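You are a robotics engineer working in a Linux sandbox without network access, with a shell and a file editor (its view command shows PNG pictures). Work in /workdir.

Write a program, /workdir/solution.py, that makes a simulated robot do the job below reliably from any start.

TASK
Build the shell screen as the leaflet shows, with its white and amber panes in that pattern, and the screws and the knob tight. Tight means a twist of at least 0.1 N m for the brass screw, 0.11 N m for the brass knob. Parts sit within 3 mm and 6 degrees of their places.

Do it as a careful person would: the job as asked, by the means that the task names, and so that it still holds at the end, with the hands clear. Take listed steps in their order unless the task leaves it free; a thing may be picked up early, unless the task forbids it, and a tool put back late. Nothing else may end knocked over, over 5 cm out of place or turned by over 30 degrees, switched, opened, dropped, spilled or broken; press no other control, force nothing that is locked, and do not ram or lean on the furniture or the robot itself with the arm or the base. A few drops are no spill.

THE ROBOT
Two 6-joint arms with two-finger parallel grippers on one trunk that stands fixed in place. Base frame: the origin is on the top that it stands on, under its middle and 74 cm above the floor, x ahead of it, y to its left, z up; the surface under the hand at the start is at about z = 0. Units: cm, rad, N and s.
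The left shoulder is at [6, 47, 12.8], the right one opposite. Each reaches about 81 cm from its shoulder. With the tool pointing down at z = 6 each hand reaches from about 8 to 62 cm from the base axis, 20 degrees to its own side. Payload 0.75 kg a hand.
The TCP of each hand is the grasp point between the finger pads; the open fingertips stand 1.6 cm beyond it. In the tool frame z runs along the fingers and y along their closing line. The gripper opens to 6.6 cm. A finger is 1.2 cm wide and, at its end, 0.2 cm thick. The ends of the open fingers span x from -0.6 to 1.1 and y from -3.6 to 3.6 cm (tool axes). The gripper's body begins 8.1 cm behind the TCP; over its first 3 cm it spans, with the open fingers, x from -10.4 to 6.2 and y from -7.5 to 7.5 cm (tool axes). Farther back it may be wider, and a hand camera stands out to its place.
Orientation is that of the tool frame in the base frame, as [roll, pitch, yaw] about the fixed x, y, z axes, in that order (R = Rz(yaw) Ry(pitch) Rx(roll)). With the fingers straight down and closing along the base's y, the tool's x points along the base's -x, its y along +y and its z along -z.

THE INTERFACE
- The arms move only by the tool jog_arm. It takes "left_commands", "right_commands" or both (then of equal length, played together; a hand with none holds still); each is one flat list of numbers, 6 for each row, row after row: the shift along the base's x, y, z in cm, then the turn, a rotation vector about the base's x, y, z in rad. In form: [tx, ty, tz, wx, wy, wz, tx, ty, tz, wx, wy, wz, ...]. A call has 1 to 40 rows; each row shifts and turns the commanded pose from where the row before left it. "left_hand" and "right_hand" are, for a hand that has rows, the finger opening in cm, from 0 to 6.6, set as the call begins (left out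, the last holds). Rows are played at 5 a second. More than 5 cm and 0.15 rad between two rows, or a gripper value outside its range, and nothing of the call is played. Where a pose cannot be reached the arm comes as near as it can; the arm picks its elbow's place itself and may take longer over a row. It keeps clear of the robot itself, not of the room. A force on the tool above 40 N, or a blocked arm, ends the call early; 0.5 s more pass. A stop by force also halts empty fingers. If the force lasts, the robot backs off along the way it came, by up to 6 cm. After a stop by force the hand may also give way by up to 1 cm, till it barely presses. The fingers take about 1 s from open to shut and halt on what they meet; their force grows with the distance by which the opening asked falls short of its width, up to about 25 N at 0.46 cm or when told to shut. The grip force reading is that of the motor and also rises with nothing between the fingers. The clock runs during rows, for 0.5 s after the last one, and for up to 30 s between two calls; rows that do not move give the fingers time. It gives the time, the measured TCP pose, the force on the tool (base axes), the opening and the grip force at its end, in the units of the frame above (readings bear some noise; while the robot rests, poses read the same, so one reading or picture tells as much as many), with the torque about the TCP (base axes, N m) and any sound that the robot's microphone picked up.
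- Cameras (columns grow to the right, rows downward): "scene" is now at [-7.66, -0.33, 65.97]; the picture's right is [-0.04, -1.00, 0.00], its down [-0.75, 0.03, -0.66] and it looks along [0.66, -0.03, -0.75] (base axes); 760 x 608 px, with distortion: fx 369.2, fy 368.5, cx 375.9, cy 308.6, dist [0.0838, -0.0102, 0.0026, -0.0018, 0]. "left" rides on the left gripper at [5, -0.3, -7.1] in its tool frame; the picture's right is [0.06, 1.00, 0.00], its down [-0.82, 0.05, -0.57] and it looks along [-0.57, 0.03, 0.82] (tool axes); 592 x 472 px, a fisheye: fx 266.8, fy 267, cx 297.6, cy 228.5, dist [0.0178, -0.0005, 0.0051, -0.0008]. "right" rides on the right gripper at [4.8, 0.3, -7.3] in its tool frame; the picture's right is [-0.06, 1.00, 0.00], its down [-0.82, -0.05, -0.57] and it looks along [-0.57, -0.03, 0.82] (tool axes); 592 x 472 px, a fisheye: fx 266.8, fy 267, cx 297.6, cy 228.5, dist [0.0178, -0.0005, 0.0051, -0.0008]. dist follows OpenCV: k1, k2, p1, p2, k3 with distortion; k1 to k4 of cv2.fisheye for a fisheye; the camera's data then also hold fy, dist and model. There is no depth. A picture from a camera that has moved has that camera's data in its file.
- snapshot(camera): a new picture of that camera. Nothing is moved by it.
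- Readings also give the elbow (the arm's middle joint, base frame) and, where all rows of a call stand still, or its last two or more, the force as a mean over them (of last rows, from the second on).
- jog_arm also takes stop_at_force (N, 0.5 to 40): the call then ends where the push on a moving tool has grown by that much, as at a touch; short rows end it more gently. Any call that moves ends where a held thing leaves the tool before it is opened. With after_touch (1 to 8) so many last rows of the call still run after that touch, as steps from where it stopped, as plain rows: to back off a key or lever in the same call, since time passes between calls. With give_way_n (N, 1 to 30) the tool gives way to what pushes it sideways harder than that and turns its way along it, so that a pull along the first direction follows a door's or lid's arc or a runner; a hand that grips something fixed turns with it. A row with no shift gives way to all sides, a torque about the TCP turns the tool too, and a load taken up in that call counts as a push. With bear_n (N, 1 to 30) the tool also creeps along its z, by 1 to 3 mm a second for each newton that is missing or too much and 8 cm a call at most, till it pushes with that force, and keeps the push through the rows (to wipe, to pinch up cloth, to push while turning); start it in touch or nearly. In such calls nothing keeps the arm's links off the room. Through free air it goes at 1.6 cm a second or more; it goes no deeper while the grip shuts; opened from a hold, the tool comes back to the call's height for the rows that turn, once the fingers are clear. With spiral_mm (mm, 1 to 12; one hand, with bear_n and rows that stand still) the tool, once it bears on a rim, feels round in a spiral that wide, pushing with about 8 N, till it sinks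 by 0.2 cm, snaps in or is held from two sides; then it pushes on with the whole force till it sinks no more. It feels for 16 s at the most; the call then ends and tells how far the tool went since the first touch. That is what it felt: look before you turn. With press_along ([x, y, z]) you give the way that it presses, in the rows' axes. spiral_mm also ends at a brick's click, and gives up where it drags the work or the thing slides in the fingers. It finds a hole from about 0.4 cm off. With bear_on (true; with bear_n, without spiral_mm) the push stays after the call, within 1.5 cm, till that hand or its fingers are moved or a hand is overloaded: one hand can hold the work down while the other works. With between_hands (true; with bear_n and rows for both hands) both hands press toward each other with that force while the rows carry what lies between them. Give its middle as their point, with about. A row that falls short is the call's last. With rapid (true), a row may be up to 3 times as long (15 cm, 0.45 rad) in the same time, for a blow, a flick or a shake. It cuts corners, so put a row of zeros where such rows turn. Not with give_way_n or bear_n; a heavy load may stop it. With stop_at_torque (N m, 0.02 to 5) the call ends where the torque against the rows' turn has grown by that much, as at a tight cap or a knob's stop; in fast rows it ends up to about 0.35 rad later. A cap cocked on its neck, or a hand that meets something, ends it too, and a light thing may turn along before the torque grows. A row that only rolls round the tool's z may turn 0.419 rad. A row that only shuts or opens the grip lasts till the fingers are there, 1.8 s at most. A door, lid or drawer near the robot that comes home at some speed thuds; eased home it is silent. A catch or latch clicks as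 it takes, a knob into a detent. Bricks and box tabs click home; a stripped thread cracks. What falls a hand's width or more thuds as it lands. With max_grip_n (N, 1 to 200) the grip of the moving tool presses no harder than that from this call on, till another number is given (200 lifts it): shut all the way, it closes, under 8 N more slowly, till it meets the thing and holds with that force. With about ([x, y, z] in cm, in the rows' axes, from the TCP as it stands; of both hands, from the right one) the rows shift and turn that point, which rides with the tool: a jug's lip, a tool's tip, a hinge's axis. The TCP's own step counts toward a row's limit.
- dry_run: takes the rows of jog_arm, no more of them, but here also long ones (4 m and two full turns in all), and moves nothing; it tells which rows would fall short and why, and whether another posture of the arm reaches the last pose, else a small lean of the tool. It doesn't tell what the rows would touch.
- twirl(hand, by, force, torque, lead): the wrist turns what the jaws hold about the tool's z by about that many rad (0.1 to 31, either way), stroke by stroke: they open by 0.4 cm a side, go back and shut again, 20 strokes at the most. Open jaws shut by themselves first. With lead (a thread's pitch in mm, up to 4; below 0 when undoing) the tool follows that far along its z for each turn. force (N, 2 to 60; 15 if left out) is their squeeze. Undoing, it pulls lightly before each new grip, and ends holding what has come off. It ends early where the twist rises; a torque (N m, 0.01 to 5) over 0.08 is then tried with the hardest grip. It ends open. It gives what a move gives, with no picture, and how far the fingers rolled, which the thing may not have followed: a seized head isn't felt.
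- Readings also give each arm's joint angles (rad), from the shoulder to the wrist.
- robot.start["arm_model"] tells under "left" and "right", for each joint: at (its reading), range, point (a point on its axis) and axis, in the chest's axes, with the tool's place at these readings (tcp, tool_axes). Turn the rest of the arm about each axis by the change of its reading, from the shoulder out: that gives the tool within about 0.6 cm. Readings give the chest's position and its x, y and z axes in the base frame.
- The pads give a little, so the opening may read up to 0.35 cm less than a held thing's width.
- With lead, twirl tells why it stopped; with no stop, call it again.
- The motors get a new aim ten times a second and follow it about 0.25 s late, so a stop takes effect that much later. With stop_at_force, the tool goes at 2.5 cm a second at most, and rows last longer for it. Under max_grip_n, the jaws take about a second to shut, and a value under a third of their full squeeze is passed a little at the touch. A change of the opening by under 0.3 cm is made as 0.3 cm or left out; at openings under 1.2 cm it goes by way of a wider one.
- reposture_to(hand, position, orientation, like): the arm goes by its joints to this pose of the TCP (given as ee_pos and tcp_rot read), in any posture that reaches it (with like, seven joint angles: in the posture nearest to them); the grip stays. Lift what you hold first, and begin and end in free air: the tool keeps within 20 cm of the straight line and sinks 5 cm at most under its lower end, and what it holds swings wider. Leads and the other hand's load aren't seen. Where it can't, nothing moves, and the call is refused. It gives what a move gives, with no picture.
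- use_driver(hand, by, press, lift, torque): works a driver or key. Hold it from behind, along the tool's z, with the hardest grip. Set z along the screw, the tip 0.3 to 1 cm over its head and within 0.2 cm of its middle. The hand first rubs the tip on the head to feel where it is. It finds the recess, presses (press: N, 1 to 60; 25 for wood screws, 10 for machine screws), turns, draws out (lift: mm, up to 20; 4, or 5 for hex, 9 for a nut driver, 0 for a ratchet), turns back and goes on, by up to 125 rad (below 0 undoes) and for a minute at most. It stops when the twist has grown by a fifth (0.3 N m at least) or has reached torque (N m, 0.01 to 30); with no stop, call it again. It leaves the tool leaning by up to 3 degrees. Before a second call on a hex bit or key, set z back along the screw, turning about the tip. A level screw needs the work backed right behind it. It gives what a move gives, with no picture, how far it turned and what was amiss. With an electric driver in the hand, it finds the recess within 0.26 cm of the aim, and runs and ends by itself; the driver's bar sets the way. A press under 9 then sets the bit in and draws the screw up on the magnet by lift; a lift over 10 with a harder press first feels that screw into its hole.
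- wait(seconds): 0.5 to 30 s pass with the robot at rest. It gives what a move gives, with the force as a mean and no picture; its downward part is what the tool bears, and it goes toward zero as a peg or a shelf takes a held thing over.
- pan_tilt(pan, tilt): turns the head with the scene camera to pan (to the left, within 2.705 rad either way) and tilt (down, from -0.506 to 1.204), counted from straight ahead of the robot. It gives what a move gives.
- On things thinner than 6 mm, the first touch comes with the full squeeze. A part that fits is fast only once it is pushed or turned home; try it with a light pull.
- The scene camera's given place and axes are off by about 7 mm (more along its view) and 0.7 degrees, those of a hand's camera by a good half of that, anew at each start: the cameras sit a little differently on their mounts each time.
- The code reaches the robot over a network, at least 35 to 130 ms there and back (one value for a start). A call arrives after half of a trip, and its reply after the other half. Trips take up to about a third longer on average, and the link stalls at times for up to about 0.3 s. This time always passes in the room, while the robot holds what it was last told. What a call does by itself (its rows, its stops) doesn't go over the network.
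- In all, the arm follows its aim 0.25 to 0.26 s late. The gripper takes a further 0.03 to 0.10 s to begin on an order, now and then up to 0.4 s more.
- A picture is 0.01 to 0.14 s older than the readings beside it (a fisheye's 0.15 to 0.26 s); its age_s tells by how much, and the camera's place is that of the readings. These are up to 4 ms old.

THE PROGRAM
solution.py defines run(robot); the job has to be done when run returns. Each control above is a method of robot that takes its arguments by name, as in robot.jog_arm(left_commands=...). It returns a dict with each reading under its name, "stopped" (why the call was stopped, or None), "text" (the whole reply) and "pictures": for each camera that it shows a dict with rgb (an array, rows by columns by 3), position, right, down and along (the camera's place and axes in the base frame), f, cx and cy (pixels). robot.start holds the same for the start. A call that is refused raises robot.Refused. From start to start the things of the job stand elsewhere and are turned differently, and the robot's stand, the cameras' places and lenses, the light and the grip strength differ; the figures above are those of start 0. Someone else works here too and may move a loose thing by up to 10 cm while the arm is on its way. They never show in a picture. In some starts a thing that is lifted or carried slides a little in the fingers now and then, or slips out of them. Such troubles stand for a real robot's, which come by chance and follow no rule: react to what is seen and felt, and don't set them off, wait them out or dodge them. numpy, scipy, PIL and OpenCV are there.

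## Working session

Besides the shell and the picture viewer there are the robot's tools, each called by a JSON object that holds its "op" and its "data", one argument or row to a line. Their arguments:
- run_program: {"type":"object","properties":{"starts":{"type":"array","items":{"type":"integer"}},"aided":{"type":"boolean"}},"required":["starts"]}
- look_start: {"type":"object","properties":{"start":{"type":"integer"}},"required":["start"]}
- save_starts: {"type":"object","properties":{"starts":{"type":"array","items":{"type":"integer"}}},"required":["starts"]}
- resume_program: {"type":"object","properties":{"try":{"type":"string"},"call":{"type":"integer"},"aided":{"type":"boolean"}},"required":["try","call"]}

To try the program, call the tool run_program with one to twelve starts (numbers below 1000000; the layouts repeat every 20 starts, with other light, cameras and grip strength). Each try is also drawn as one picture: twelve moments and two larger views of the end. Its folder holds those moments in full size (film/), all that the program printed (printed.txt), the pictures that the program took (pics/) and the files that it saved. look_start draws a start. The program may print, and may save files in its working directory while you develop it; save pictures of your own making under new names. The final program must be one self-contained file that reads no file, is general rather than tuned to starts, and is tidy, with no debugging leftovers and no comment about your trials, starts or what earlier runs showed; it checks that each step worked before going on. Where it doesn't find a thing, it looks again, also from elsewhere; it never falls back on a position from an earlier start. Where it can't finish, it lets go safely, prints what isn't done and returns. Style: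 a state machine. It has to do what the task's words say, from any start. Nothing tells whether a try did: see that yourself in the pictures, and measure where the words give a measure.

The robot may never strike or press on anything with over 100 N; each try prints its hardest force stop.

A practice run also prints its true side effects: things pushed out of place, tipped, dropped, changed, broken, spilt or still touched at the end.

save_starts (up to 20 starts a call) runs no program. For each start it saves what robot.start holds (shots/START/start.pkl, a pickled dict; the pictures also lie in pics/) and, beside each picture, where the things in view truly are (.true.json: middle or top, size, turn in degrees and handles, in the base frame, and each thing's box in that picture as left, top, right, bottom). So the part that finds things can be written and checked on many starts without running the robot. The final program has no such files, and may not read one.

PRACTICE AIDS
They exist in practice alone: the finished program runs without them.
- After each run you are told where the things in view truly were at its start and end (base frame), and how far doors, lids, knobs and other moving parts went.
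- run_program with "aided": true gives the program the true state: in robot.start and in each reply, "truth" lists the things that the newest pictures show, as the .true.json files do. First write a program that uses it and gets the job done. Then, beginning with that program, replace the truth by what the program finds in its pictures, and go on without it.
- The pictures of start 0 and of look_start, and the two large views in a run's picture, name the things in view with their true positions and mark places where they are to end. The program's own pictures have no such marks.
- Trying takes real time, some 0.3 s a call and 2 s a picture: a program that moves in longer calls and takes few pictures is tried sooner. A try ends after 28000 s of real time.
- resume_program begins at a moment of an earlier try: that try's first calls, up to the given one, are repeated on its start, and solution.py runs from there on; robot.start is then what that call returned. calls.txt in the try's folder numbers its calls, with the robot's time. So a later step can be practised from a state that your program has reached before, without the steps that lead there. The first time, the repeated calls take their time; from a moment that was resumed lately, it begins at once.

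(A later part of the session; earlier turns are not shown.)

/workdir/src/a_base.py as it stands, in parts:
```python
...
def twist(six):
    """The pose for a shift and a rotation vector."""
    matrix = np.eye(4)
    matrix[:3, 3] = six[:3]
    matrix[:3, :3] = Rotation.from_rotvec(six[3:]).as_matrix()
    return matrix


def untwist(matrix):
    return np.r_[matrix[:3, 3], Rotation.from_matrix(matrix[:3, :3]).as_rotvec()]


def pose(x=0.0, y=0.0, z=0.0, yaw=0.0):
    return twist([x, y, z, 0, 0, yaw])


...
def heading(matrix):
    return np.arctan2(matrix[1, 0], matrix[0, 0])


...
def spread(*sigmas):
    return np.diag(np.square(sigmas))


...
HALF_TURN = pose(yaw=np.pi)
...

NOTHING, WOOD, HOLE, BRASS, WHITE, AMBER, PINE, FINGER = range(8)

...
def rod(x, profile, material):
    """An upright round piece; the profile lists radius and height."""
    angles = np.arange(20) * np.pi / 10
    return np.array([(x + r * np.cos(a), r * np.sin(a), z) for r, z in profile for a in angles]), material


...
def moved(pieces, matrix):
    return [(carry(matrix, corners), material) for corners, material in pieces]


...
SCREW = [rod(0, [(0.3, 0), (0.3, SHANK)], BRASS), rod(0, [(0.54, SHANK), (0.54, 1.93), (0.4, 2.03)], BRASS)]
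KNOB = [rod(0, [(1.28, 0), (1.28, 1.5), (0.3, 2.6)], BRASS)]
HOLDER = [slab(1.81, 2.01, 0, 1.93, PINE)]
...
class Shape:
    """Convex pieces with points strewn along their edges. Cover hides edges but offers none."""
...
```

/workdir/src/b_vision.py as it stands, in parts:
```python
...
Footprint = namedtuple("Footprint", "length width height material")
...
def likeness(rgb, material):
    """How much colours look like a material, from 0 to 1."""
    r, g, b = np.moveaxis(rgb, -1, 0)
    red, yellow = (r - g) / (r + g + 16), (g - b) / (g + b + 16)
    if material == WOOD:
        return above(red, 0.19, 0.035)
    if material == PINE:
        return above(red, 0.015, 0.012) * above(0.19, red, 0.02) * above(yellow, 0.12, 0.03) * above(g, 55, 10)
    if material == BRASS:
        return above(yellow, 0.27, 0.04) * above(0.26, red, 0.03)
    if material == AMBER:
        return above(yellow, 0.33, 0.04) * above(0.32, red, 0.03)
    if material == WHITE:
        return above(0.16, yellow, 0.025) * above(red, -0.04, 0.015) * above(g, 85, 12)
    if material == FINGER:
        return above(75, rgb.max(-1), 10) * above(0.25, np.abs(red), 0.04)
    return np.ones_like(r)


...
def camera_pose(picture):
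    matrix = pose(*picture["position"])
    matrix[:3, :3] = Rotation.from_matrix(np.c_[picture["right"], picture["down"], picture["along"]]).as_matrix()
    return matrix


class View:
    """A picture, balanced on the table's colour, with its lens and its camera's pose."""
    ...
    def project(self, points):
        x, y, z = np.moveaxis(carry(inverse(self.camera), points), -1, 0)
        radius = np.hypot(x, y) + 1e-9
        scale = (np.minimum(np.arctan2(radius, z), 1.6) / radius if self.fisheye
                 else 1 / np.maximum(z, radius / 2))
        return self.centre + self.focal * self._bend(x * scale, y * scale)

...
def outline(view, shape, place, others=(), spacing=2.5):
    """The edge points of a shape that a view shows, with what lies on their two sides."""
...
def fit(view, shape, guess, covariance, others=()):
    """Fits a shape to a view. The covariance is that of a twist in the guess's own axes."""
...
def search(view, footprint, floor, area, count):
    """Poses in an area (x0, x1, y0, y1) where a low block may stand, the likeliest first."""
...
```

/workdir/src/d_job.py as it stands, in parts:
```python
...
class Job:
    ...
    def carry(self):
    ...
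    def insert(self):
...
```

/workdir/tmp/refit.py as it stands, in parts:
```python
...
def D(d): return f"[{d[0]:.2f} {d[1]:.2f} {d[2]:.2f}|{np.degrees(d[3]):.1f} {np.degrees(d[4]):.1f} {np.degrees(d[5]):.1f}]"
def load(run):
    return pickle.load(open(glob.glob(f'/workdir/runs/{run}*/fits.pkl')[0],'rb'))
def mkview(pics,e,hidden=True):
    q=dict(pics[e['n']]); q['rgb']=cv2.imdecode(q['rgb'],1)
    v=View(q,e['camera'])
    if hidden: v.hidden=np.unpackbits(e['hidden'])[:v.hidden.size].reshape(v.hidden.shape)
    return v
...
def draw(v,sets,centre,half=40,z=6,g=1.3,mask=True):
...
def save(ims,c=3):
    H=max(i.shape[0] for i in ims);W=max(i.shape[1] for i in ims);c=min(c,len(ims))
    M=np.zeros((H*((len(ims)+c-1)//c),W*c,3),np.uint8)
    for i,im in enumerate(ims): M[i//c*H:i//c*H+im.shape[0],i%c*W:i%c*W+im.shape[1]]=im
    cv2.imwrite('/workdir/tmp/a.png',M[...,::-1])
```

```bash
cd /workdir && for f in dev.py x2.py x4.py x3.py; do echo "### $f"; cat src/$f; done; ls runs tmp | head -120
```

```text
### dev.py


# ============================ DEV ONLY ============================
import pickle as _pk, time as _time, traceback as _tb, base64 as _b64, zlib as _zl
np.set_printoptions(precision=2, suppress=True, linewidth=200)
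_LOG = []; _TRUTH = {}; _N = [0]; _FITS = []; _T0 = _time.time()
def P(m):
    e = Rotation.from_matrix(m[:3, :3]).as_euler('xyz', degrees=True)
    return f"({m[0,3]:.2f},{m[1,3]:.2f},{m[2,3]:.2f}|{e[0]:.1f},{e[1]:.1f},{e[2]:.1f})"
def H(m): return P(m @ DOWNWARD)
def D(d): return f"[{d[0]:.2f} {d[1]:.2f} {d[2]:.2f}|{np.degrees(d[3]):.1f} {np.degrees(d[4]):.1f} {np.degrees(d[5]):.1f}]"
class _Spy:
    def __init__(s, robot): s._r = robot; s.start = robot.start; s.Refused = robot.Refused; s.last = robot.start
    def __getattr__(s, name):
        f = getattr(s._r, name)
        def call(**kw):
            r = f(**kw); _N[0] += 1
            if name != 'snapshot' and name != 'dry_run':
                s.last = r
                extra = [l for l in r['text'].split('\n') if not l.startswith(('left', 'right', 'time_s', 'chest', 'head pan'))]
                if extra or r['stopped']: print('   #%d' % _N[0], name, 'STOP' if r['stopped'] else '', r['stopped'] or '', ' / '.join(extra)[:700])
            if r.get('truth'): _TRUTH['t'] = r['truth']
            return r
        return call
_fit0, _align0, _view0, _follow0 = fit, align_edges, View.__init__, Arm.follow
def _vinit(s, picture, camera):
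    _view0(s, picture, camera); s.n = _N[0]; s.picture = picture; s.marks = []; _FITS.append(s)
View.__init__ = _vinit
def align_edges(view, edges, place, guess, covariance):
    f = _align0(view, edges, place, guess, covariance)
    view.marks.append((view.project(carry(guess, edges.points)), view.project(carry(f.pose, edges.points)), f.score))
    return f
def fit(view, shape, guess, covariance, others=()):
    f = _fit0(view, shape, guess, covariance, others)
    name = next((k for k, v in globals().items() if v is shape.pieces), None) or getattr(shape, 'name', len(shape.pieces))
    if view.fisheye or _VERB: print(f'   #{view.n} fit {name} score {f.score:.2f} at {P(f.pose)} moved {D(untwist(inverse(guess) @ f.pose))} sd {D(np.sqrt(np.diag(f.covariance)))}')
    _LOG.append(dict(n=view.n, camera=view.camera.copy(), hidden=np.packbits(view.hidden), name=name, shape=(shape.pieces, getattr(shape, 'cover', ())), guess=guess, cov=covariance, others=[(s.pieces, getattr(s, 'cover', ()), p) for s, p in others], pose=f.pose, score=f.score))
    return f
_shape0 = Shape.__init__
def _sinit(s, pieces, cover=()): _shape0(s, pieces, cover); s.cover = cover
Shape.__init__ = _sinit
_VERB = 0
def _follow(s, path, **kw):
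    try: _follow0(s, path, **kw)
    finally:
        r = s.robot.last
        print(f"   #{_N[0]} {s.side} -> {H(path[-1])} err {D(gap(s.tool, path[-1]))} F {r[s.side + '_ft_force']} w {s.width} {'T' if kw.get('touching') else ''}")
Arm.follow = _follow
def _dump():
    pics = {}
    for v in _FITS:
        pics[v.n] = dict(v.picture, rgb=cv2.imencode('.png', v.picture['rgb'])[1], marks=v.marks, camera=v.camera)
    _pk.dump((pics, _LOG), open('fits.pkl', 'wb'))
    print('calls', _N[0], 'real', round(_time.time() - _T0))
### x2.py
def _state(job):
    for a in job.arms.values(): a.robot = None
    r = job.robot; job.robot = job.world.robot = None
    cls = (Job, Arm, Calibration, Kinematics, Shape)
    def enc(o):
        if isinstance(o, cls): return ('obj', type(o).__name__, {k: enc(v) for k, v in vars(o).items() if not (type(o) is Calibration and k == 'arms')})
        if isinstance(o, dict): return {k: enc(v) for k, v in o.items()}
        if type(o) in (list, tuple): return type(o)(enc(v) for v in o)
        if isinstance(o, Enum): return ('enum', o.name)
        return o
    b = _pk.dumps(enc(job))
    job.robot = job.world.robot = r
    for a in job.arms.values(): a.robot = r
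    return b
def _restore(b, robot):
    def dec(o):
        if type(o) is tuple and o and isinstance(o[0], str) and o[0] == 'obj':
            x = object.__new__(globals()[o[1]]); x.__dict__.update({k: dec(v) for k, v in o[2].items()}); return x
        if type(o) is tuple and o and isinstance(o[0], str) and o[0] == 'enum': return State[o[1]]
        if isinstance(o, dict): return {k: dec(v) for k, v in o.items()}
        if type(o) in (list, tuple): return type(o)(dec(v) for v in o)
        return o
    job = dec(_pk.loads(b)); job.robot = job.world.robot = robot; job.world.arms = job.arms
    for a in job.arms.values(): a.robot = robot
    return job
_STATES = {}
def _wrap_state(name):
    f = getattr(Job, name)
    def g(job):
        if job.done >= _UNTIL: return State.DONE
        _STATES[_N[0]] = (name, _state(job))
        print(f'== #{_N[0]} t={job.robot.last["time_s"]:.0f} {name.upper()} step {job.done} {LEAFLET[min(job.done, len(LEAFLET) - 1)].kind.name} frame {P(job.world.frame)}')
        return f(job)
    setattr(Job, name, g)
for _s in State:
    if hasattr(Job, _s.name.lower()): _wrap_state(_s.name.lower())
def run(robot):
    robot = _Spy(robot)
    try:
        if _RESUME:
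            _N[0], name, b = _RESUME
            job = _restore(_zl.decompress(_b64.b64decode(b)), robot)
            _after_resume(job)
            job.run(State[name.upper()])
        else: Job(robot).run()
    except Exception: _tb.print_exc(file=__import__('sys').stdout)
    _pk.dump(_STATES, open('states.pkl', 'wb'))
    _dump()
def _after_resume(job): pass
### x4.py
def _tr(name):
    return [(t['centre'], t['size'], t['yaw'], t['tilt']) for t in _TRUTH.get('t', []) if name in t['name']][:1]
def _own(s, name='screw'):
    arm = s.arm
    s.world.loosen_frame(0.08, 0.008)
    s.world.sight_frame(arm.look(), s.screen, arm)
    print('   TRUTH', _tr(name))
def _after_resume(job):
    _N[0] = 687
    for a in job.arms.values(): a._read(job.robot.start); a._guess_aim()
    job.world.set_frame(pose(23.8, -2.75, 0, np.radians(-8.3)), .2, .02)
def _rep(s, tag):
    r = s.robot.last; arm = s.arm
    ax = Rotation.from_euler('xyz', r['right_tcp_rot']).as_matrix()[:, 2]
    print(tag, r['time_s'], H(arm.tool), 'Tz %.3f' % -(ax @ r['right_torque']), 'F', r['right_ft_force'], 'w', arm.width, r['right_grip_force'], 'roll', r['right_joint angles'][-1])
def _roll(s, by, step, **kw):
    arm = s.arm
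    n = max(1, int(round(abs(by) / step))); ax = arm.aim[:3, 2]
    q0 = arm.joints[-1]
    r = arm._jog([np.r_[0, 0, 0, ax * by / n]] * n, **kw)
    arm.aim = arm.aim @ pose(yaw=by)
    if r['stopped']: arm._guess_aim()
    _rep(s, '  ROLL %s %s rolled %.3f' % (by, kw, arm.joints[-1] - q0))
    return r
def _tz(s):
    r = s.robot.last
    return -Rotation.from_euler('xyz', r['right_tcp_rot']).as_matrix()[:, 2] @ r['right_torque']
### x3.py
def _tr(name):
    return [(t['centre'], t['size'], t['yaw'], t['tilt']) for t in _TRUTH.get('t', []) if name in t['name']][:1]
def _own(s, name='screw'):
    arm = s.arm
    s.world.loosen_frame(0.08, 0.008)
    s.world.sight_frame(arm.look(), s.screen, arm)
    print('   TRUTH', _tr(name))
def _after_resume(job):
    _N[0] = 687
    for a in job.arms.values(): a._read(job.robot.start); a._guess_aim()
    job.world.set_frame(pose(23.8, -2.75, 0, np.radians(-8.3)), .2, .02)
def _rep(s, tag):
    r = s.robot.last; arm = s.arm
    ax = Rotation.from_euler('xyz', r['right_tcp_rot']).as_matrix()[:, 2]
    print(tag, r['time_s'], H(arm.tool), 'Tz %.3f' % -(ax @ r['right_torque']), 'F', r['right_ft_force'], 'w', arm.width, r['right_grip_force'], 'roll', r['right_joint angles'][-1])
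def _roll(s, by, step, **kw):
    arm = s.arm
    n = max(1, int(round(abs(by) / step))); ax = arm.aim[:3, 2]
    q0 = arm.joints[-1]
    r = arm._jog([np.r_[0, 0, 0, ax * by / n]] * n, **kw)
    arm.aim = arm.aim @ pose(yaw=by)
    if r['stopped']: arm._guess_aim()
    _rep(s, '  ROLL %s %s rolled %.3f' % (by, kw, arm.joints[-1] - q0))
    return r
def _tz(s):
    r = s.robot.last
    return -Rotation.from_euler('xyz', r['right_tcp_rot']).as_matrix()[:, 2] @ r['right_torque']
def _fasten(s):
    arm = s.arm
    _own(s)
    arm.move(raised(arm.tool, 5))
    for h in (hand(27, -35.9, 9, 0), hand(28, -40, 6, np.pi / 2, 0.3), hand(28, -32, 6, -np.pi / 2, -.1), hand(31, -36, 6, 2.2, -.4), hand(39, -29, 6, 0, .6), hand(42, -29.6, 6, 0.4)):
        try:
            if h[0, 3] == 27: s.travel(arm, h, width=6.6)
            else: arm.move(raised(arm.tool, 4), raised(h, 4), h)
        except Trouble as e: print(e)
        arm.look(); print(_tr('driver'), _tr('knob'))
    s.withdraw(arm)
    s.done = 14
    s.find(); s.grasp()
    s.held[:3, :3] = DOWNWARD[:3, :3]
    s.carry()
    s.held[:3, :3] = DOWNWARD[:3, :3]
    kind = s.kind
    arm.move(s.over_seat(kind.entry + .5), step=.6)
    for k in range(5):
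        foot = s.held[:3, 3]
        arm.line_up(foot, carry(s.over_seat(kind.entry), foot), 0.35, .05)
        arm.dip(s.foot()[2] - kind.entry + .7)
        _own(s, 'knob'); s.helper.look()
        print('PECK', s.foot())
        if s.foot()[2] < kind.entry - .2: break
        arm.dip(-.6)
    arm.move(s.over_seat(kind.entry - 1.0), step=.4, touching=True)
    _own(s, 'knob'); s.helper.look(); print('PUSH', s.foot())
    s.withdraw(s.helper)
    _roll(s, 1.2, .3); _own(s, 'knob')
    for k in range(14):
        arm.grip(3.6); _own(s, 'knob')
        _roll(s, -3.2, .4)
        goal = pose(*s.seat[:2, 3], 0, heading(arm.tool @ DOWNWARD)) @ hand(0, 0, RAIL_TOP + 2.1)
        arm.move(goal, step=.4); arm.settle(goal)
        arm.grip(0); _rep(s, 'GRIP %d' % k)
        for _ in range(4):
            _roll(s, .8, .2)
            if _tz(s) > .1: break
        else: continue
        break
    for _ in range(4):
        _own(s, 'knob'); _roll(s, .1, .05)
    _own(s, 'knob')
    arm.grip(3.6); _own(s, 'knob')
    arm.move(raised(arm.tool, 4))
    s.withdraw(arm); s.watch(18); s.helper.look()
    return State.DONE
Job.fasten = _fasten
_wrap_state('fasten')
runs:
002_start0
003_start0
004_start0
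005_start0
006_start0
006_start3
007_start3
008_start0
009_start0
010_start0
011_start0
012_start0
013_start3
014_start0
015_start0
015_start5
016_start0
017_start7
018_start7
019_start0
020_start0
021_start0
022_start0
023_start0
024_start0
025_start0
026_start0

tmp:
a.png
after.png
at.png
b.png
b_near.png
b_top.png
col.py
col2.py
drag1.png
drag2.png
drag3.png
e_in.png
e_top.png
f_diag.png
f_low.png
f_mort.png
f_side.png
f_side_hi.png
fing.pkl
fing.py
fing2.py
fv.py
geo.py
grip.png
grip_front.png
grip_side.png
grip_side_shut.png
head.py
id.py
id2.py
id3.py
j0.png
j1.png
j10.png
j11.png
j12.png
j13.png
j2.png
j3.png
j4.png
j5.png
j6.png
j7.png
j8.png
j9.png
kcal.pkl
kcal.py
kcal2.py
kin0.py
l_diag.png
l_top.png
m0.png
m12.png
m16.png
m4.png
m8.png
mframe.pkl
mframe.py
mframe2.pkl
mframe2.py
mframe3.pkl
mframe3.py
mleft.py
mont.py
mtray.py
open0.8.png
open0.png
open1.6.png
open2.5.png
open4.png
open6.6.png
p_mouth.png
p_top.png
pane.png
pane_edge.png
pane_face.png
post.png
post2.png
post_at.png
post_grip.png
post_lift.png
post_pre.png
pre.png
r1.py
r2.py
r3.py
r4.py
r5.py
r_end.png
r_side.png
```

```bash
cd /workdir && cat tmp/refit.py | head -40; python3 - <<'E'
import pickle,json,glob,numpy as np
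st=pickle.load(open('shots/0/start.pkl','rb'))
print(st['arm_model']['right'])
for s in range(20):
    t=json.load(open(glob.glob(f'shots/{s}/pics/*scene*.true.json')[0] if glob.glob(f'shots/{s}/pics/*scene*.true.json') else glob.glob(f'shots/{s}/*scene*.true.json')[0]))
    t=t if isinstance(t,list) else t.get('things',t)
    if s==0:
        for x in t: print(x)
    print(s,[(x['name'][:12],x.get('centre'),x.get('yaw')) for x in t if any(k in x['name'] for k in('driver','knob','tray','block'))])
E
```

```text
"""offline refit helpers"""
import sys,pickle,glob,cv2,numpy as np
sys.path.insert(0,'/workdir')
src='\n'.join(open('/workdir/src/'+f).read() for f in ['a_base.py','b_vision.py','c_arm.py','d_job.py'])
exec(src,globals())
np.set_printoptions(precision=2,suppress=True,linewidth=200)
def D(d): return f"[{d[0]:.2f} {d[1]:.2f} {d[2]:.2f}|{np.degrees(d[3]):.1f} {np.degrees(d[4]):.1f} {np.degrees(d[5]):.1f}]"
def load(run):
    return pickle.load(open(glob.glob(f'/workdir/runs/{run}*/fits.pkl')[0],'rb'))
def mkview(pics,e,hidden=True):
    q=dict(pics[e['n']]); q['rgb']=cv2.imdecode(q['rgb'],1)
    v=View(q,e['camera'])
    if hidden: v.hidden=np.unpackbits(e['hidden'])[:v.hidden.size].reshape(v.hidden.shape)
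    return v
def others(e): return [(Shape(a,b),p) for a,b,p in e['others']]
def draw(v,sets,centre,half=40,z=6,g=1.3,mask=True):
    im=np.clip(v.rgb,0,255); im=(255*(im/255)**(1/g))
    if mask: im=im*np.where(v.hidden[...,None],[1,.7,.7],1)+v.hidden[...,None]*np.array([40,0,0])
    im=np.clip(im,0,255).astype(np.uint8)
    x0,y0=np.round(centre).astype(int)-half
    im=cv2.warpAffine(im,np.array([[z,0,-(x0-.5)*z-.5],[0,z,-(y0-.5)*z-.5]],float),(2*half*z,2*half*z),flags=cv2.INTER_CUBIC)
    for pts,c in sets:
        for x,y in ((pts-[x0,y0]+.5)*z-.5).round().astype(int): cv2.circle(im,(int(x),int(y)),1,c,-1)
    return np.ascontiguousarray(im[::-1,::-1] if v.fisheye else im)
def save(ims,c=3):
    H=max(i.shape[0] for i in ims);W=max(i.shape[1] for i in ims);c=min(c,len(ims))
    M=np.zeros((H*((len(ims)+c-1)//c),W*c,3),np.uint8)
    for i,im in enumerate(ims): M[i//c*H:i//c*H+im.shape[0],i%c*W:i%c*W+im.shape[1]]=im
    cv2.imwrite('/workdir/tmp/a.png',M[...,::-1])
{'at': [0.89308, 0.23003, 0.0, 1.25542, 0.0007, 1.66871, 0.89064], 'range': [[-3.05433, 3.05433], [-1.81514, 1.22173], [0.0, 0.0], [0.03491, 3.10669], [-3.05433, 3.05433], [-1.8326, 2.19911], [-3.05433, 3.05433]], 'point': [[6.0, -47.0, -4.8], [6.0, -47.0, 0.0], [6.0, -47.0, 0.0], [13.92, -37.16, 27.86], [26.42, -21.63, 29.56], [32.67, -13.87, 30.42], [32.58, -13.97, 19.94]], 'axis': [[0.0, 0.0, 1.0], [-0.779, 0.627, 0.0], [0.0, 0.0, 0.0], [-0.779, 0.627, 0.0], [0.6247, 0.7762, 0.0853], [-0.779, 0.627, 0.0006], [-0.0083, -0.0094, -0.9999]], 'slides': [False, False, False, False, False, False, False], 'tcp': [32.51, -14.06, 10.44], 'tool_axes': [[-1.0, -0.0017, 0.0076], [-0.0018, 1.0, -0.0093], [-0.0076, -0.0094, -0.9999]]}
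{'name': 'screen frame', 'centre': [34.3, 2.7, 8.4], 'size': [25.0, 10.0, 16.8], 'yaw': -4.0, 'tilt': 0, 'foot_top_z': [0.0, 16.8], 'box': [324, 269, 381, 421]}
{'name': 'white pane', 'centre': [24.2, 33.4, 3.4], 'size': [6.0, 0.2, 6.0], 'yaw': -100.0, 'tilt': 0, 'foot_top_z': [0.4, 6.4], 'box': [160, 397, 203, 415]}
{'name': 'amber pane', 'centre': [36.1, 31.3, 3.4], 'size': [6.0, 0.2, 6.0], 'yaw': -100.0, 'tilt': 0, 'foot_top_z': [0.4, 6.4], 'box': [194, 342, 229, 359]}
{'name': 'white pane', 'centre': [28.2, 32.7, 3.4], 'size': [6.0, 0.2, 6.0], 'yaw': -100.0, 'tilt': 0, 'foot_top_z': [0.4, 6.4], 'box': [172, 377, 213, 395]}
{'name': 'amber pane', 'centre': [40.0, 30.6, 3.4], 'size': [6.0, 0.2, 6.0], 'yaw': -100.0, 'tilt': 0, 'foot_top_z': [0.4, 6.4], 'box': [203, 326, 238, 343]}
{'name': 'white pane', 'centre': [32.1, 32.0, 3.4], 'size': [6.0, 0.2, 6.0], 'yaw': -100.0, 'tilt': 0, 'foot_top_z': [0.4, 6.4], 'box': [184, 359, 223, 376]}
{'name': 'amber pane', 'centre': [43.9, 29.9, 3.4], 'size': [6.0, 0.2, 6.0], 'yaw': -100.0, 'tilt': 0, 'foot_top_z': [0.4, 6.4], 'box': [212, 311, 246, 329]}
{'name': 'grooved post', 'centre': [26.2, 21.9, 8.3], 'size': [1.5, 1.6, 15.7], 'yaw': -100.0, 'tilt': 0, 'foot_top_z': [0.5, 16.2], 'box': [225, 351, 259, 402]}
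{'name': 'grooved post', 'centre': [38.0, 19.8, 8.3], 'size': [1.5, 1.6, 15.7], 'yaw': -100.0, 'tilt': 0, 'foot_top_z': [0.5, 16.2], 'box': [253, 298, 279, 349]}
{'name': 'cross bar', 'centre': [35.1, -28.7, 1.2], 'size': [6.0, 1.2, 1.6], 'yaw': -94.0, 'tilt': 0, 'foot_top_z': [0.4, 2.0], 'box': [490, 349, 520, 359]}
{'name': 'cross bar', 'centre': [30.3, -28.1, 1.2], 'size': [6.0, 1.2, 1.6], 'yaw': -103.0, 'tilt': 0, 'foot_top_z': [0.4, 2.0], 'box': [492, 367, 525, 380]}
{'name': 'cross bar', 'centre': [25.6, -27.4, 1.2], 'size': [6.0, 1.2, 1.6], 'yaw': -96.0, 'tilt': 0, 'foot_top_z': [0.4, 2.0], 'box': [495, 389, 529, 400]}
{'name': 'top rail', 'centre': [34.0, -21.7, 1.9], 'size': [24.1, 2.5, 2.9], 'yaw': -8.0, 'tilt': 0, 'foot_top_z': [0.4, 3.3], 'box': [462, 312, 485, 416]}
{'name': 'brass screw', 'centre': [41.7, -35.8, 1.4], 'size': [1.1, 1.1, 2.0], 'yaw': -98.0, 'tilt': 0, 'foot_top_z': [0.4, 2.4], 'box': [528, 323, 533, 329]}
{'name': 'brass screw', 'centre': [41.3, -39.3, 1.4], 'size': [1.1, 1.1, 2.0], 'yaw': -98.0, 'tilt': 0, 'foot_top_z': [0.4, 2.4], 'box': [544, 324, 550, 330]}
{'name': 'brass knob', 'centre': [42.0, -29.6, 1.8], 'size': [2.6, 2.6, 2.8], 'yaw': -98.0, 'tilt': 0, 'foot_top_z': [0.4, 3.2], 'box': [493, 321, 507, 334]}
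0 [('brass knob', [42.0, -29.6, 1.8], -98.0)]
1 [('brass knob', [42.6, -28.7, 1.8], -98.0)]
2 [('brass knob', [42.3, -22.1, 1.8], -94.0)]
3 [('brass knob', [41.6, -30.0, 1.8], -94.0)]
4 [('brass knob', [41.9, -32.0, 1.8], -86.0)]
5 [('brass knob', [42.9, -25.1, 1.8], -93.0)]
6 [('brass knob', [41.8, -30.0, 1.8], -89.0)]
7 [('brass knob', [42.2, -30.3, 1.8], -87.0)]
8 [('brass knob', [42.3, -27.1, 1.8], -86.0)]
9 [('brass knob', [41.9, -35.0, 1.8], -92.0)]
10 [('brass knob', [43.2, -30.0, 1.8], -95.0)]
11 [('brass knob', [42.1, -33.9, 1.8], -93.0)]
12 [('brass knob', [41.2, -33.0, 1.8], -100.0)]
13 [('brass knob', [41.7, -30.5, 1.8], -85.0)]
14 [('brass knob', [41.7, -24.7, 1.8], -98.0)]
15 [('brass knob', [42.3, -32.6, 1.8], -92.0)]
16 [('brass knob', [41.6, -28.4, 1.8], -92.0)]
17 [('brass knob', [41.7, -31.9, 1.8], -102.0)]
18 [('brass knob', [41.8, -27.9, 1.8], -101.0)]
19 [('brass knob', [42.5, -32.8, 1.8], -95.0)]
```

View /workdir/start0/pics/000_scene.png

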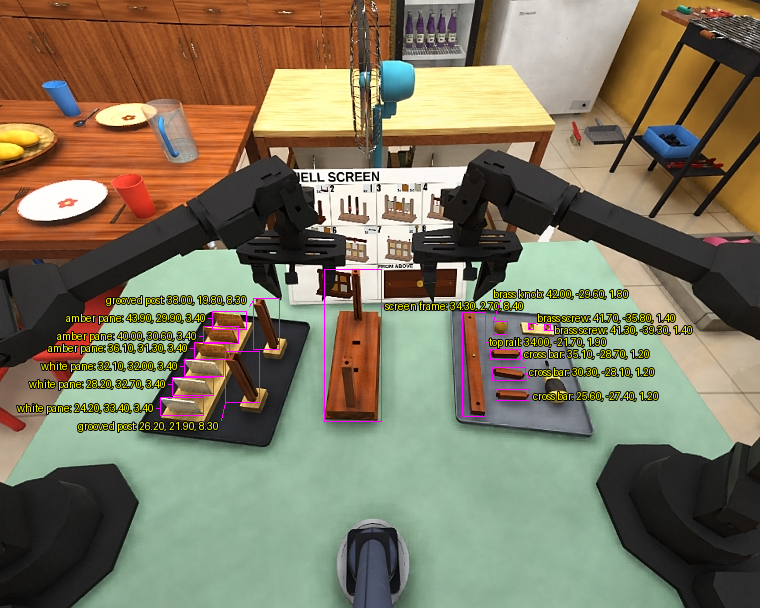

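```bash
cd /workdir && cat > tmp/d0.py <<'E'
import sys; sys.path.insert(0,'tmp')
from refit import *
import json
ims=[]
for s in range(20):
    st=pickle.load(open(f'shots/{s}/start.pkl','rb'))
    p=st['pictures']['scene']; v=View(p,camera_pose(p))
    t=json.load(open(glob.glob(f'shots/{s}/pics/*scene*.true.json')[0])); t=t if isinstance(t,list) else t['things']
    k=[x for x in t if 'knob' in x['name']][0]
    kp=pose(*k['centre'][:2],0,np.radians(k['yaw']+90))
    c=carry(kp,(-12.4,-8.1,2))
    print(s,c)
    ims.append(draw(v,[],v.project(c),half=32,z=4,mask=False,g=1.0))
save(ims,5)
E
python3 tmp/d0.py | tr '\n' ' '; cat tmp/r5.py
```

```text
0 [ 28.59 -35.9    2.  ] 1 [ 29.19 -35.     2.  ] 2 [ 29.37 -29.32   2.  ] 3 [ 28.67 -37.22   2.  ] 4 [ 30.1  -40.95   2.  ] 5 [ 30.09 -32.54   2.  ] 6 [ 29.54 -38.32   2.  ] 7 [ 30.24 -39.04   2.  ] 8 [ 30.5  -36.05   2.  ] 9 [ 29.22 -42.66   2.  ] 10 [ 30.14 -36.99   2.  ] 11 [ 29.29 -41.34   2.  ] 12 [ 27.58 -38.82   2.  ] 13 [ 30.05 -39.65   2.  ] 14 [ 28.29 -31.     2.  ] 15 [ 29.62 -40.26   2.  ] 16 [ 28.92 -36.06   2.  ] 17 [ 27.89 -37.24   2.  ] 18 [ 28.08 -33.49   2.  ] 19 [ 29.44 -39.79   2.  ] exec(open('/workdir/tmp/refit.py').read())
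pics,log=load('026'); ims=[]
def rect(n,origin,axis,lo,hi,half,S=70):
    v=mkview(pics,dict(n=n,camera=pics[n]['camera']),False)
    eye=v.camera[:3,3]; side=np.cross(axis,eye-origin); side/=np.linalg.norm(side)
    a,b=np.meshgrid(np.arange(lo,hi,1/S),np.arange(-half,half,1/S))
    im=sample(v.rgb,v.project(origin+a[...,None]*axis+b[...,None]*side))
    im=np.ascontiguousarray((255*(np.clip(im,0,255)/255)**.7).astype(np.uint8))
    for k in range(int(np.ceil(lo)),int(hi)+1):
        x=int((k-lo)*S); im[::3,min(x,im.shape[1]-1)]=(255,0,0); cv2.putText(im,str(k),(x+2,12),0,.4,(255,0,0),1)
    for k in range(-int(half),int(half)+1): im[int((k+half)*S),::3]=(255,0,0)
    print(n,'dist',np.linalg.norm(eye-origin),'along',(eye-origin)@axis)
    return im
o=np.array([28.7,-35.75,2.2]); ax=np.array([np.cos(-.14),np.sin(-.14),0])
for n in (693,695,698,691): ims.append(rect(n,o,ax,-5.5,5.5,2.4,80))
ims.append(rect(700,np.array([42.1,-29.5,.6]),np.array([0,0,1.]),-1.5,4,2.4,80))
ims.append(rect(691,np.array([42.1,-29.5,.6]),np.array([0,0,1.]),-1.5,4,2.4,80))
save(ims,2)
```

View /workdir/tmp/a.png

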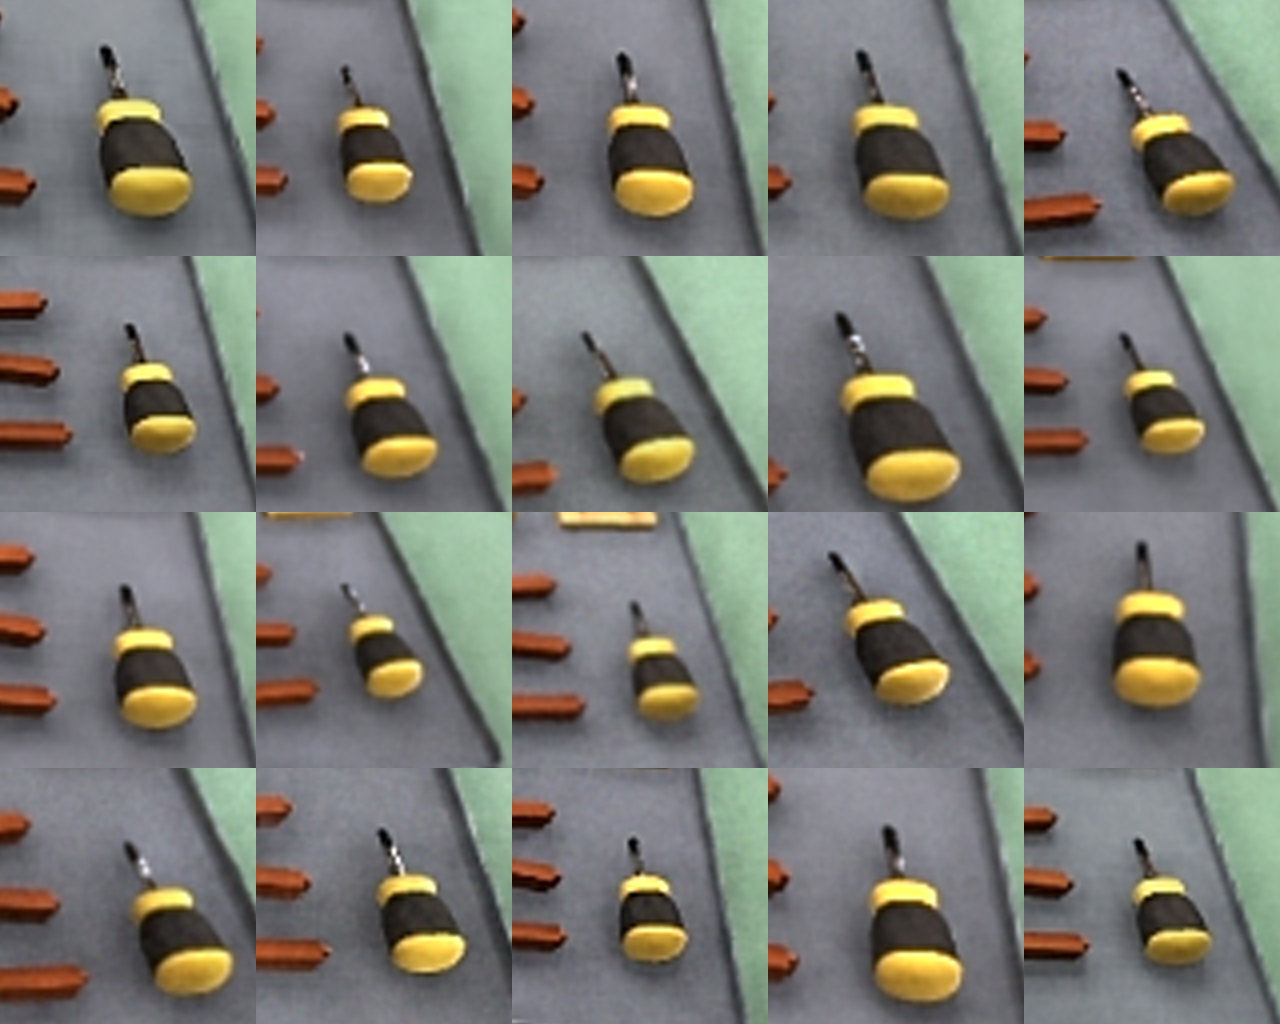

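```bash
cd /workdir && python3 - <<'E'
import re
s=open('src/a_base.py').read()
s=s.replace('NOTHING, WOOD, HOLE, BRASS, WHITE, AMBER, PINE, FINGER = range(8)','NOTHING, WOOD, HOLE, BRASS, WHITE, AMBER, PINE, BLACK, STEEL, HANDLE = range(10)')
s=s.replace('KNOB = [rod(0, [(1.28, 0), (1.28, 1.5), (0.3, 2.6)], BRASS)]','''KNOB = [rod(0, [(1.28, 0), (1.28, 1.4), (0.95, 1.9), (0.1, 2.8)], BRASS)]
DRIVER = [rod(0, [(0.08, 0), (0.25, 0.35), (0.25, 1.45)], BLACK), rod(0, [(0.25, 1.45), (0.25, 4.05)], STEEL),
          rod(0, [(1.33, 4.05), (1.43, 4.3), (1.35, 5.25)], BRASS),
          rod(0, [(1.35, 5.25), (1.65, 6.3), (1.8, 8.6)], BLACK),
          rod(0, [(1.8, 8.6), (1.55, 9.1), (0.8, 9.45)], BRASS)]''')
open('src/a_base.py','w').write(s)
for f in ('b_vision.py','c_arm.py'):
    s=open('src/'+f).read(); s=re.sub(r'\bFINGER\b','BLACK',s)
    s=s.replace('''    return np.ones_like(r)''','''    if material == HANDLE:
        return np.maximum(likeness(rgb, BRASS), likeness(rgb, BLACK))
    return np.ones_like(r)''')
    open('src/'+f,'w').write(s)
E
cat > tmp/d1.py <<'E'
import sys; sys.path.insert(0,'tmp')
from refit import *
LYING = pose(6.75, 0, 1.1) @ twist([0,0,0,0,-np.pi/2+.08,0])
sh=Shape(DRIVER)
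ims=[]
for s in range(20):
    st=pickle.load(open(f'shots/{s}/start.pkl','rb'))
    p=st['pictures']['scene']; v=View(p,camera_pose(p))
    lying=Shape(moved(DRIVER,LYING))
    out=[]
    for r in search(v,Footprint(5.4,3.2,3.0,HANDLE),.4,(8,54,-54,-5),5):
        for pl in (np.eye(4),HALF_TURN):
            f=fit(v,lying,r@pl,spread(.4,.4,.05,.01,.01,.2)); out.append(f)
    out.sort(key=lambda f:-f.score)
    print(s,[(round(f.score,2),f.pose[:2,3].round(1).tolist(),int(np.degrees(heading(f.pose)))) for f in out[:3]])
    f=out[0]; e=outline(v,lying,f.pose,spacing=2)
    ims.append(draw(v,[(v.project(carry(f.pose,e.points)),(255,0,0))],v.project(carry(f.pose,(1.5,0,1.5))),half=32,z=4,mask=False,g=1.0))
save(ims,5)
E
python3 tmp/d1.py
```

```text
0 [(np.float64(0.64), [27.0, -35.8], -12), (np.float64(0.38), [27.4, -35.9], 172), (np.float64(0.36), [44.0, -29.9], 168)]
1 [(np.float64(0.66), [27.5, -33.6], -13), (np.float64(0.38), [27.9, -33.5], 171), (np.float64(0.3), [41.7, -34.6], -92)]
2 [(np.float64(0.62), [27.6, -29.2], -9), (np.float64(0.35), [28.0, -29.2], 176), (np.float64(0.35), [41.4, -29.0], -84)]
3 [(np.float64(0.72), [26.9, -36.5], -6), (np.float64(0.41), [27.3, -36.5], 178), (np.float64(0.32), [43.5, -29.0], -174)]
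4 [(np.float64(0.63), [27.8, -41.4], -3), (np.float64(0.4), [28.3, -41.2], -168), (np.float64(0.36), [43.1, -31.4], -169)]
5 [(np.float64(0.68), [28.2, -33.4], -10), (np.float64(0.4), [28.8, -33.5], 176), (np.float64(0.23), [42.3, -33.5], -90)]
6 [(np.float64(0.74), [26.6, -37.6], -4), (np.float64(0.35), [27.0, -37.6], -175), (np.float64(0.17), [53.3, -26.2], 15)]
7 [(np.float64(0.56), [27.4, -38.0], -5), (np.float64(0.38), [27.9, -37.9], -171), (np.float64(0.24), [54.0, -16.1], -179)]
8 [(np.float64(0.6), [27.6, -35.3], 0), (np.float64(0.39), [28.1, -35.2], -172), (np.float64(0.32), [41.8, -32.8], -80)]
9 [(np.float64(0.66), [27.1, -42.3], -7), (np.float64(0.37), [27.6, -42.2], -177), (np.float64(0.31), [41.2, -41.5], -87)]
10 [(np.float64(0.81), [27.8, -37.5], -7), (np.float64(0.37), [28.2, -37.6], 173), (np.float64(0.32), [44.8, -30.0], -171)]
11 [(np.float64(0.71), [28.2, -40.6], -7), (np.float64(0.4), [28.6, -40.5], 179), (np.float64(0.24), [38.1, -23.7], -176)]
12 [(np.float64(0.65), [24.5, -38.7], -16), (np.float64(0.4), [25.2, -38.8], 172), (np.float64(0.33), [41.6, -33.1], 172)]
13 [(np.float64(0.55), [29.1, -39.1], 0), (np.float64(0.35), [29.6, -39.0], -166), (np.float64(0.35), [42.7, -36.3], -71)]
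14 [(np.float64(0.66), [27.8, -31.0], -11), (np.float64(0.35), [28.3, -31.0], 171), (np.float64(0.28), [41.9, -31.8], -88)]
15 [(np.float64(0.77), [26.9, -41.8], -4), (np.float64(0.37), [27.3, -41.8], 179), (np.float64(0.35), [41.1, -41.1], -85)]
16 [(np.float64(0.85), [27.3, -37.4], -3), (np.float64(0.44), [27.7, -37.4], -179), (np.float64(0.4), [41.9, -36.6], -84)]
17 [(np.float64(0.78), [26.3, -37.1], -15), (np.float64(0.4), [26.7, -37.3], 165), (np.float64(0.35), [43.8, -32.0], 169)]
18 [(np.float64(0.66), [25.8, -33.5], -15), (np.float64(0.38), [26.3, -33.6], 168), (np.float64(0.31), [51.1, -24.6], 133)]
19 [(np.float64(0.74), [27.6, -40.1], -9), (np.float64(0.41), [28.0, -40.2], 174), (np.float64(0.4), [44.3, -32.4], -169)]
```

View /workdir/tmp/a.png

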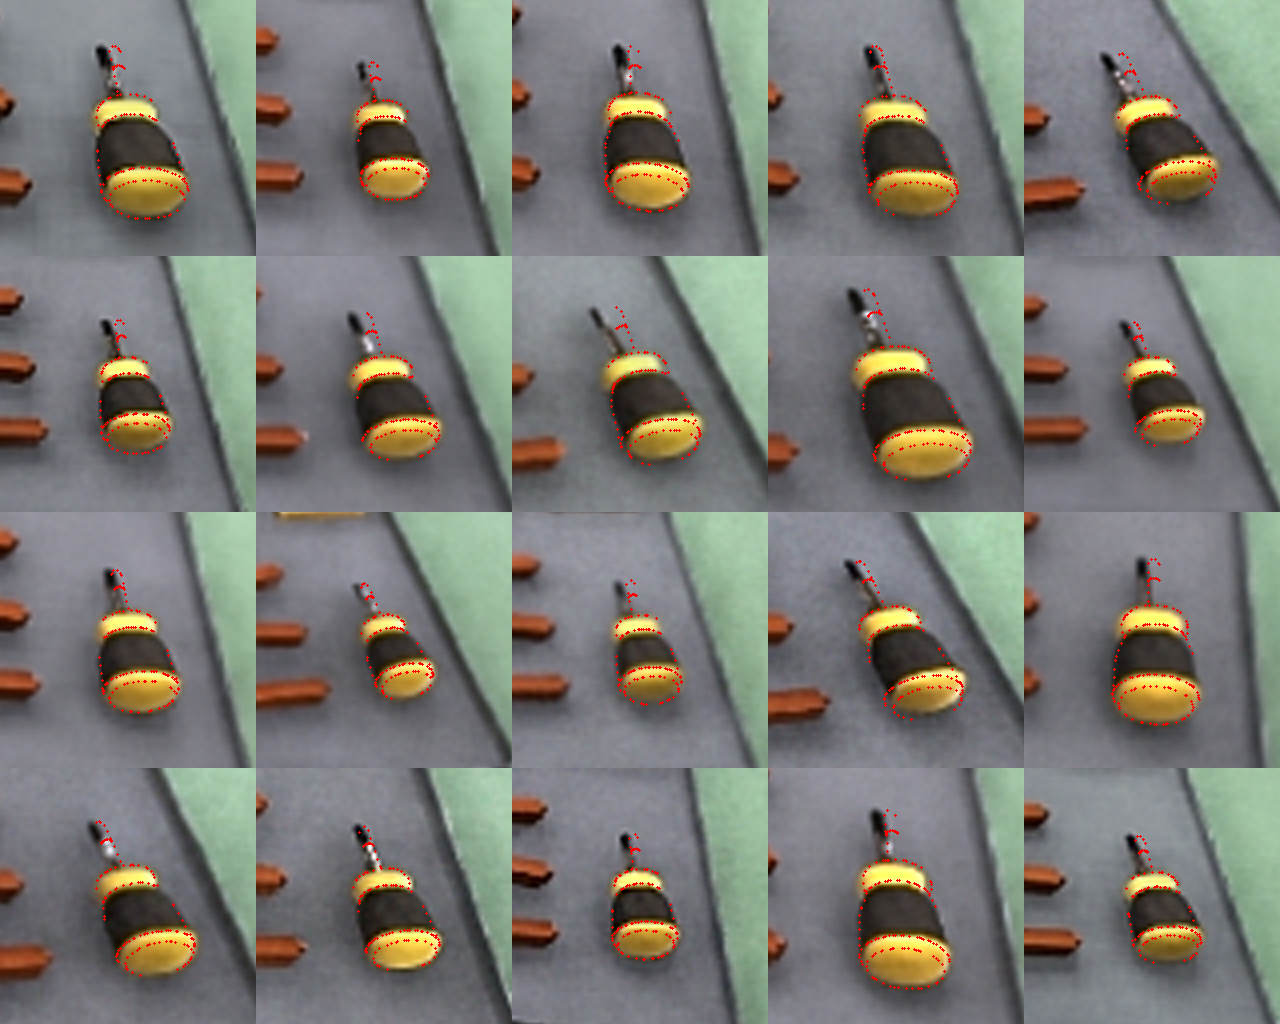

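```bash
cd /workdir && cat > tmp/d2.py <<'E'
import sys; sys.path.insert(0,'tmp')
from refit import *
LYING = pose(6.75, 0, 0.95) @ twist([0,0,0,0,-np.pi/2+.08,0])
lying=Shape(moved(DRIVER,LYING))
pics,log=load('026'); ims=[]
for n in (691,693,695,698):
    v=mkview(pics,dict(n=n,camera=pics[n]['camera']),False)
    for cov in (spread(.4,.4,.05,.01,.01,.1),spread(.4,.4,.3,.01,.06,.1)):
        f=fit(v,lying,pose(26.6,-35.5,.4,-.14),cov)
        print(n,round(f.score,2),D(untwist(f.pose)))
    e=outline(v,lying,f.pose,spacing=3)
    ims.append(draw(v,[(v.project(carry(f.pose,e.points)),(255,0,0))],v.project(carry(f.pose,(1.5,0,1.5))),half=110,z=3,mask=False,g=1.3))
save(ims,2)
E
python3 tmp/d2.py
```

```text
691 0.59 [26.68 -35.36 0.38|-0.1 0.4 -8.4]
691 0.64 [26.70 -35.41 0.03|0.1 1.5 -8.0]
693 0.62 [26.71 -35.05 0.41|0.0 0.2 -10.8]
693 0.63 [26.66 -35.00 0.40|0.0 1.0 -9.8]
695 0.67 [26.62 -35.79 0.31|0.0 0.3 -6.7]
695 0.68 [26.51 -35.91 0.14|0.1 1.4 -7.3]
698 0.53 [26.47 -35.46 0.36|-0.1 -0.4 -10.1]
698 0.54 [26.23 -35.35 0.07|0.1 2.2 -10.1]
```

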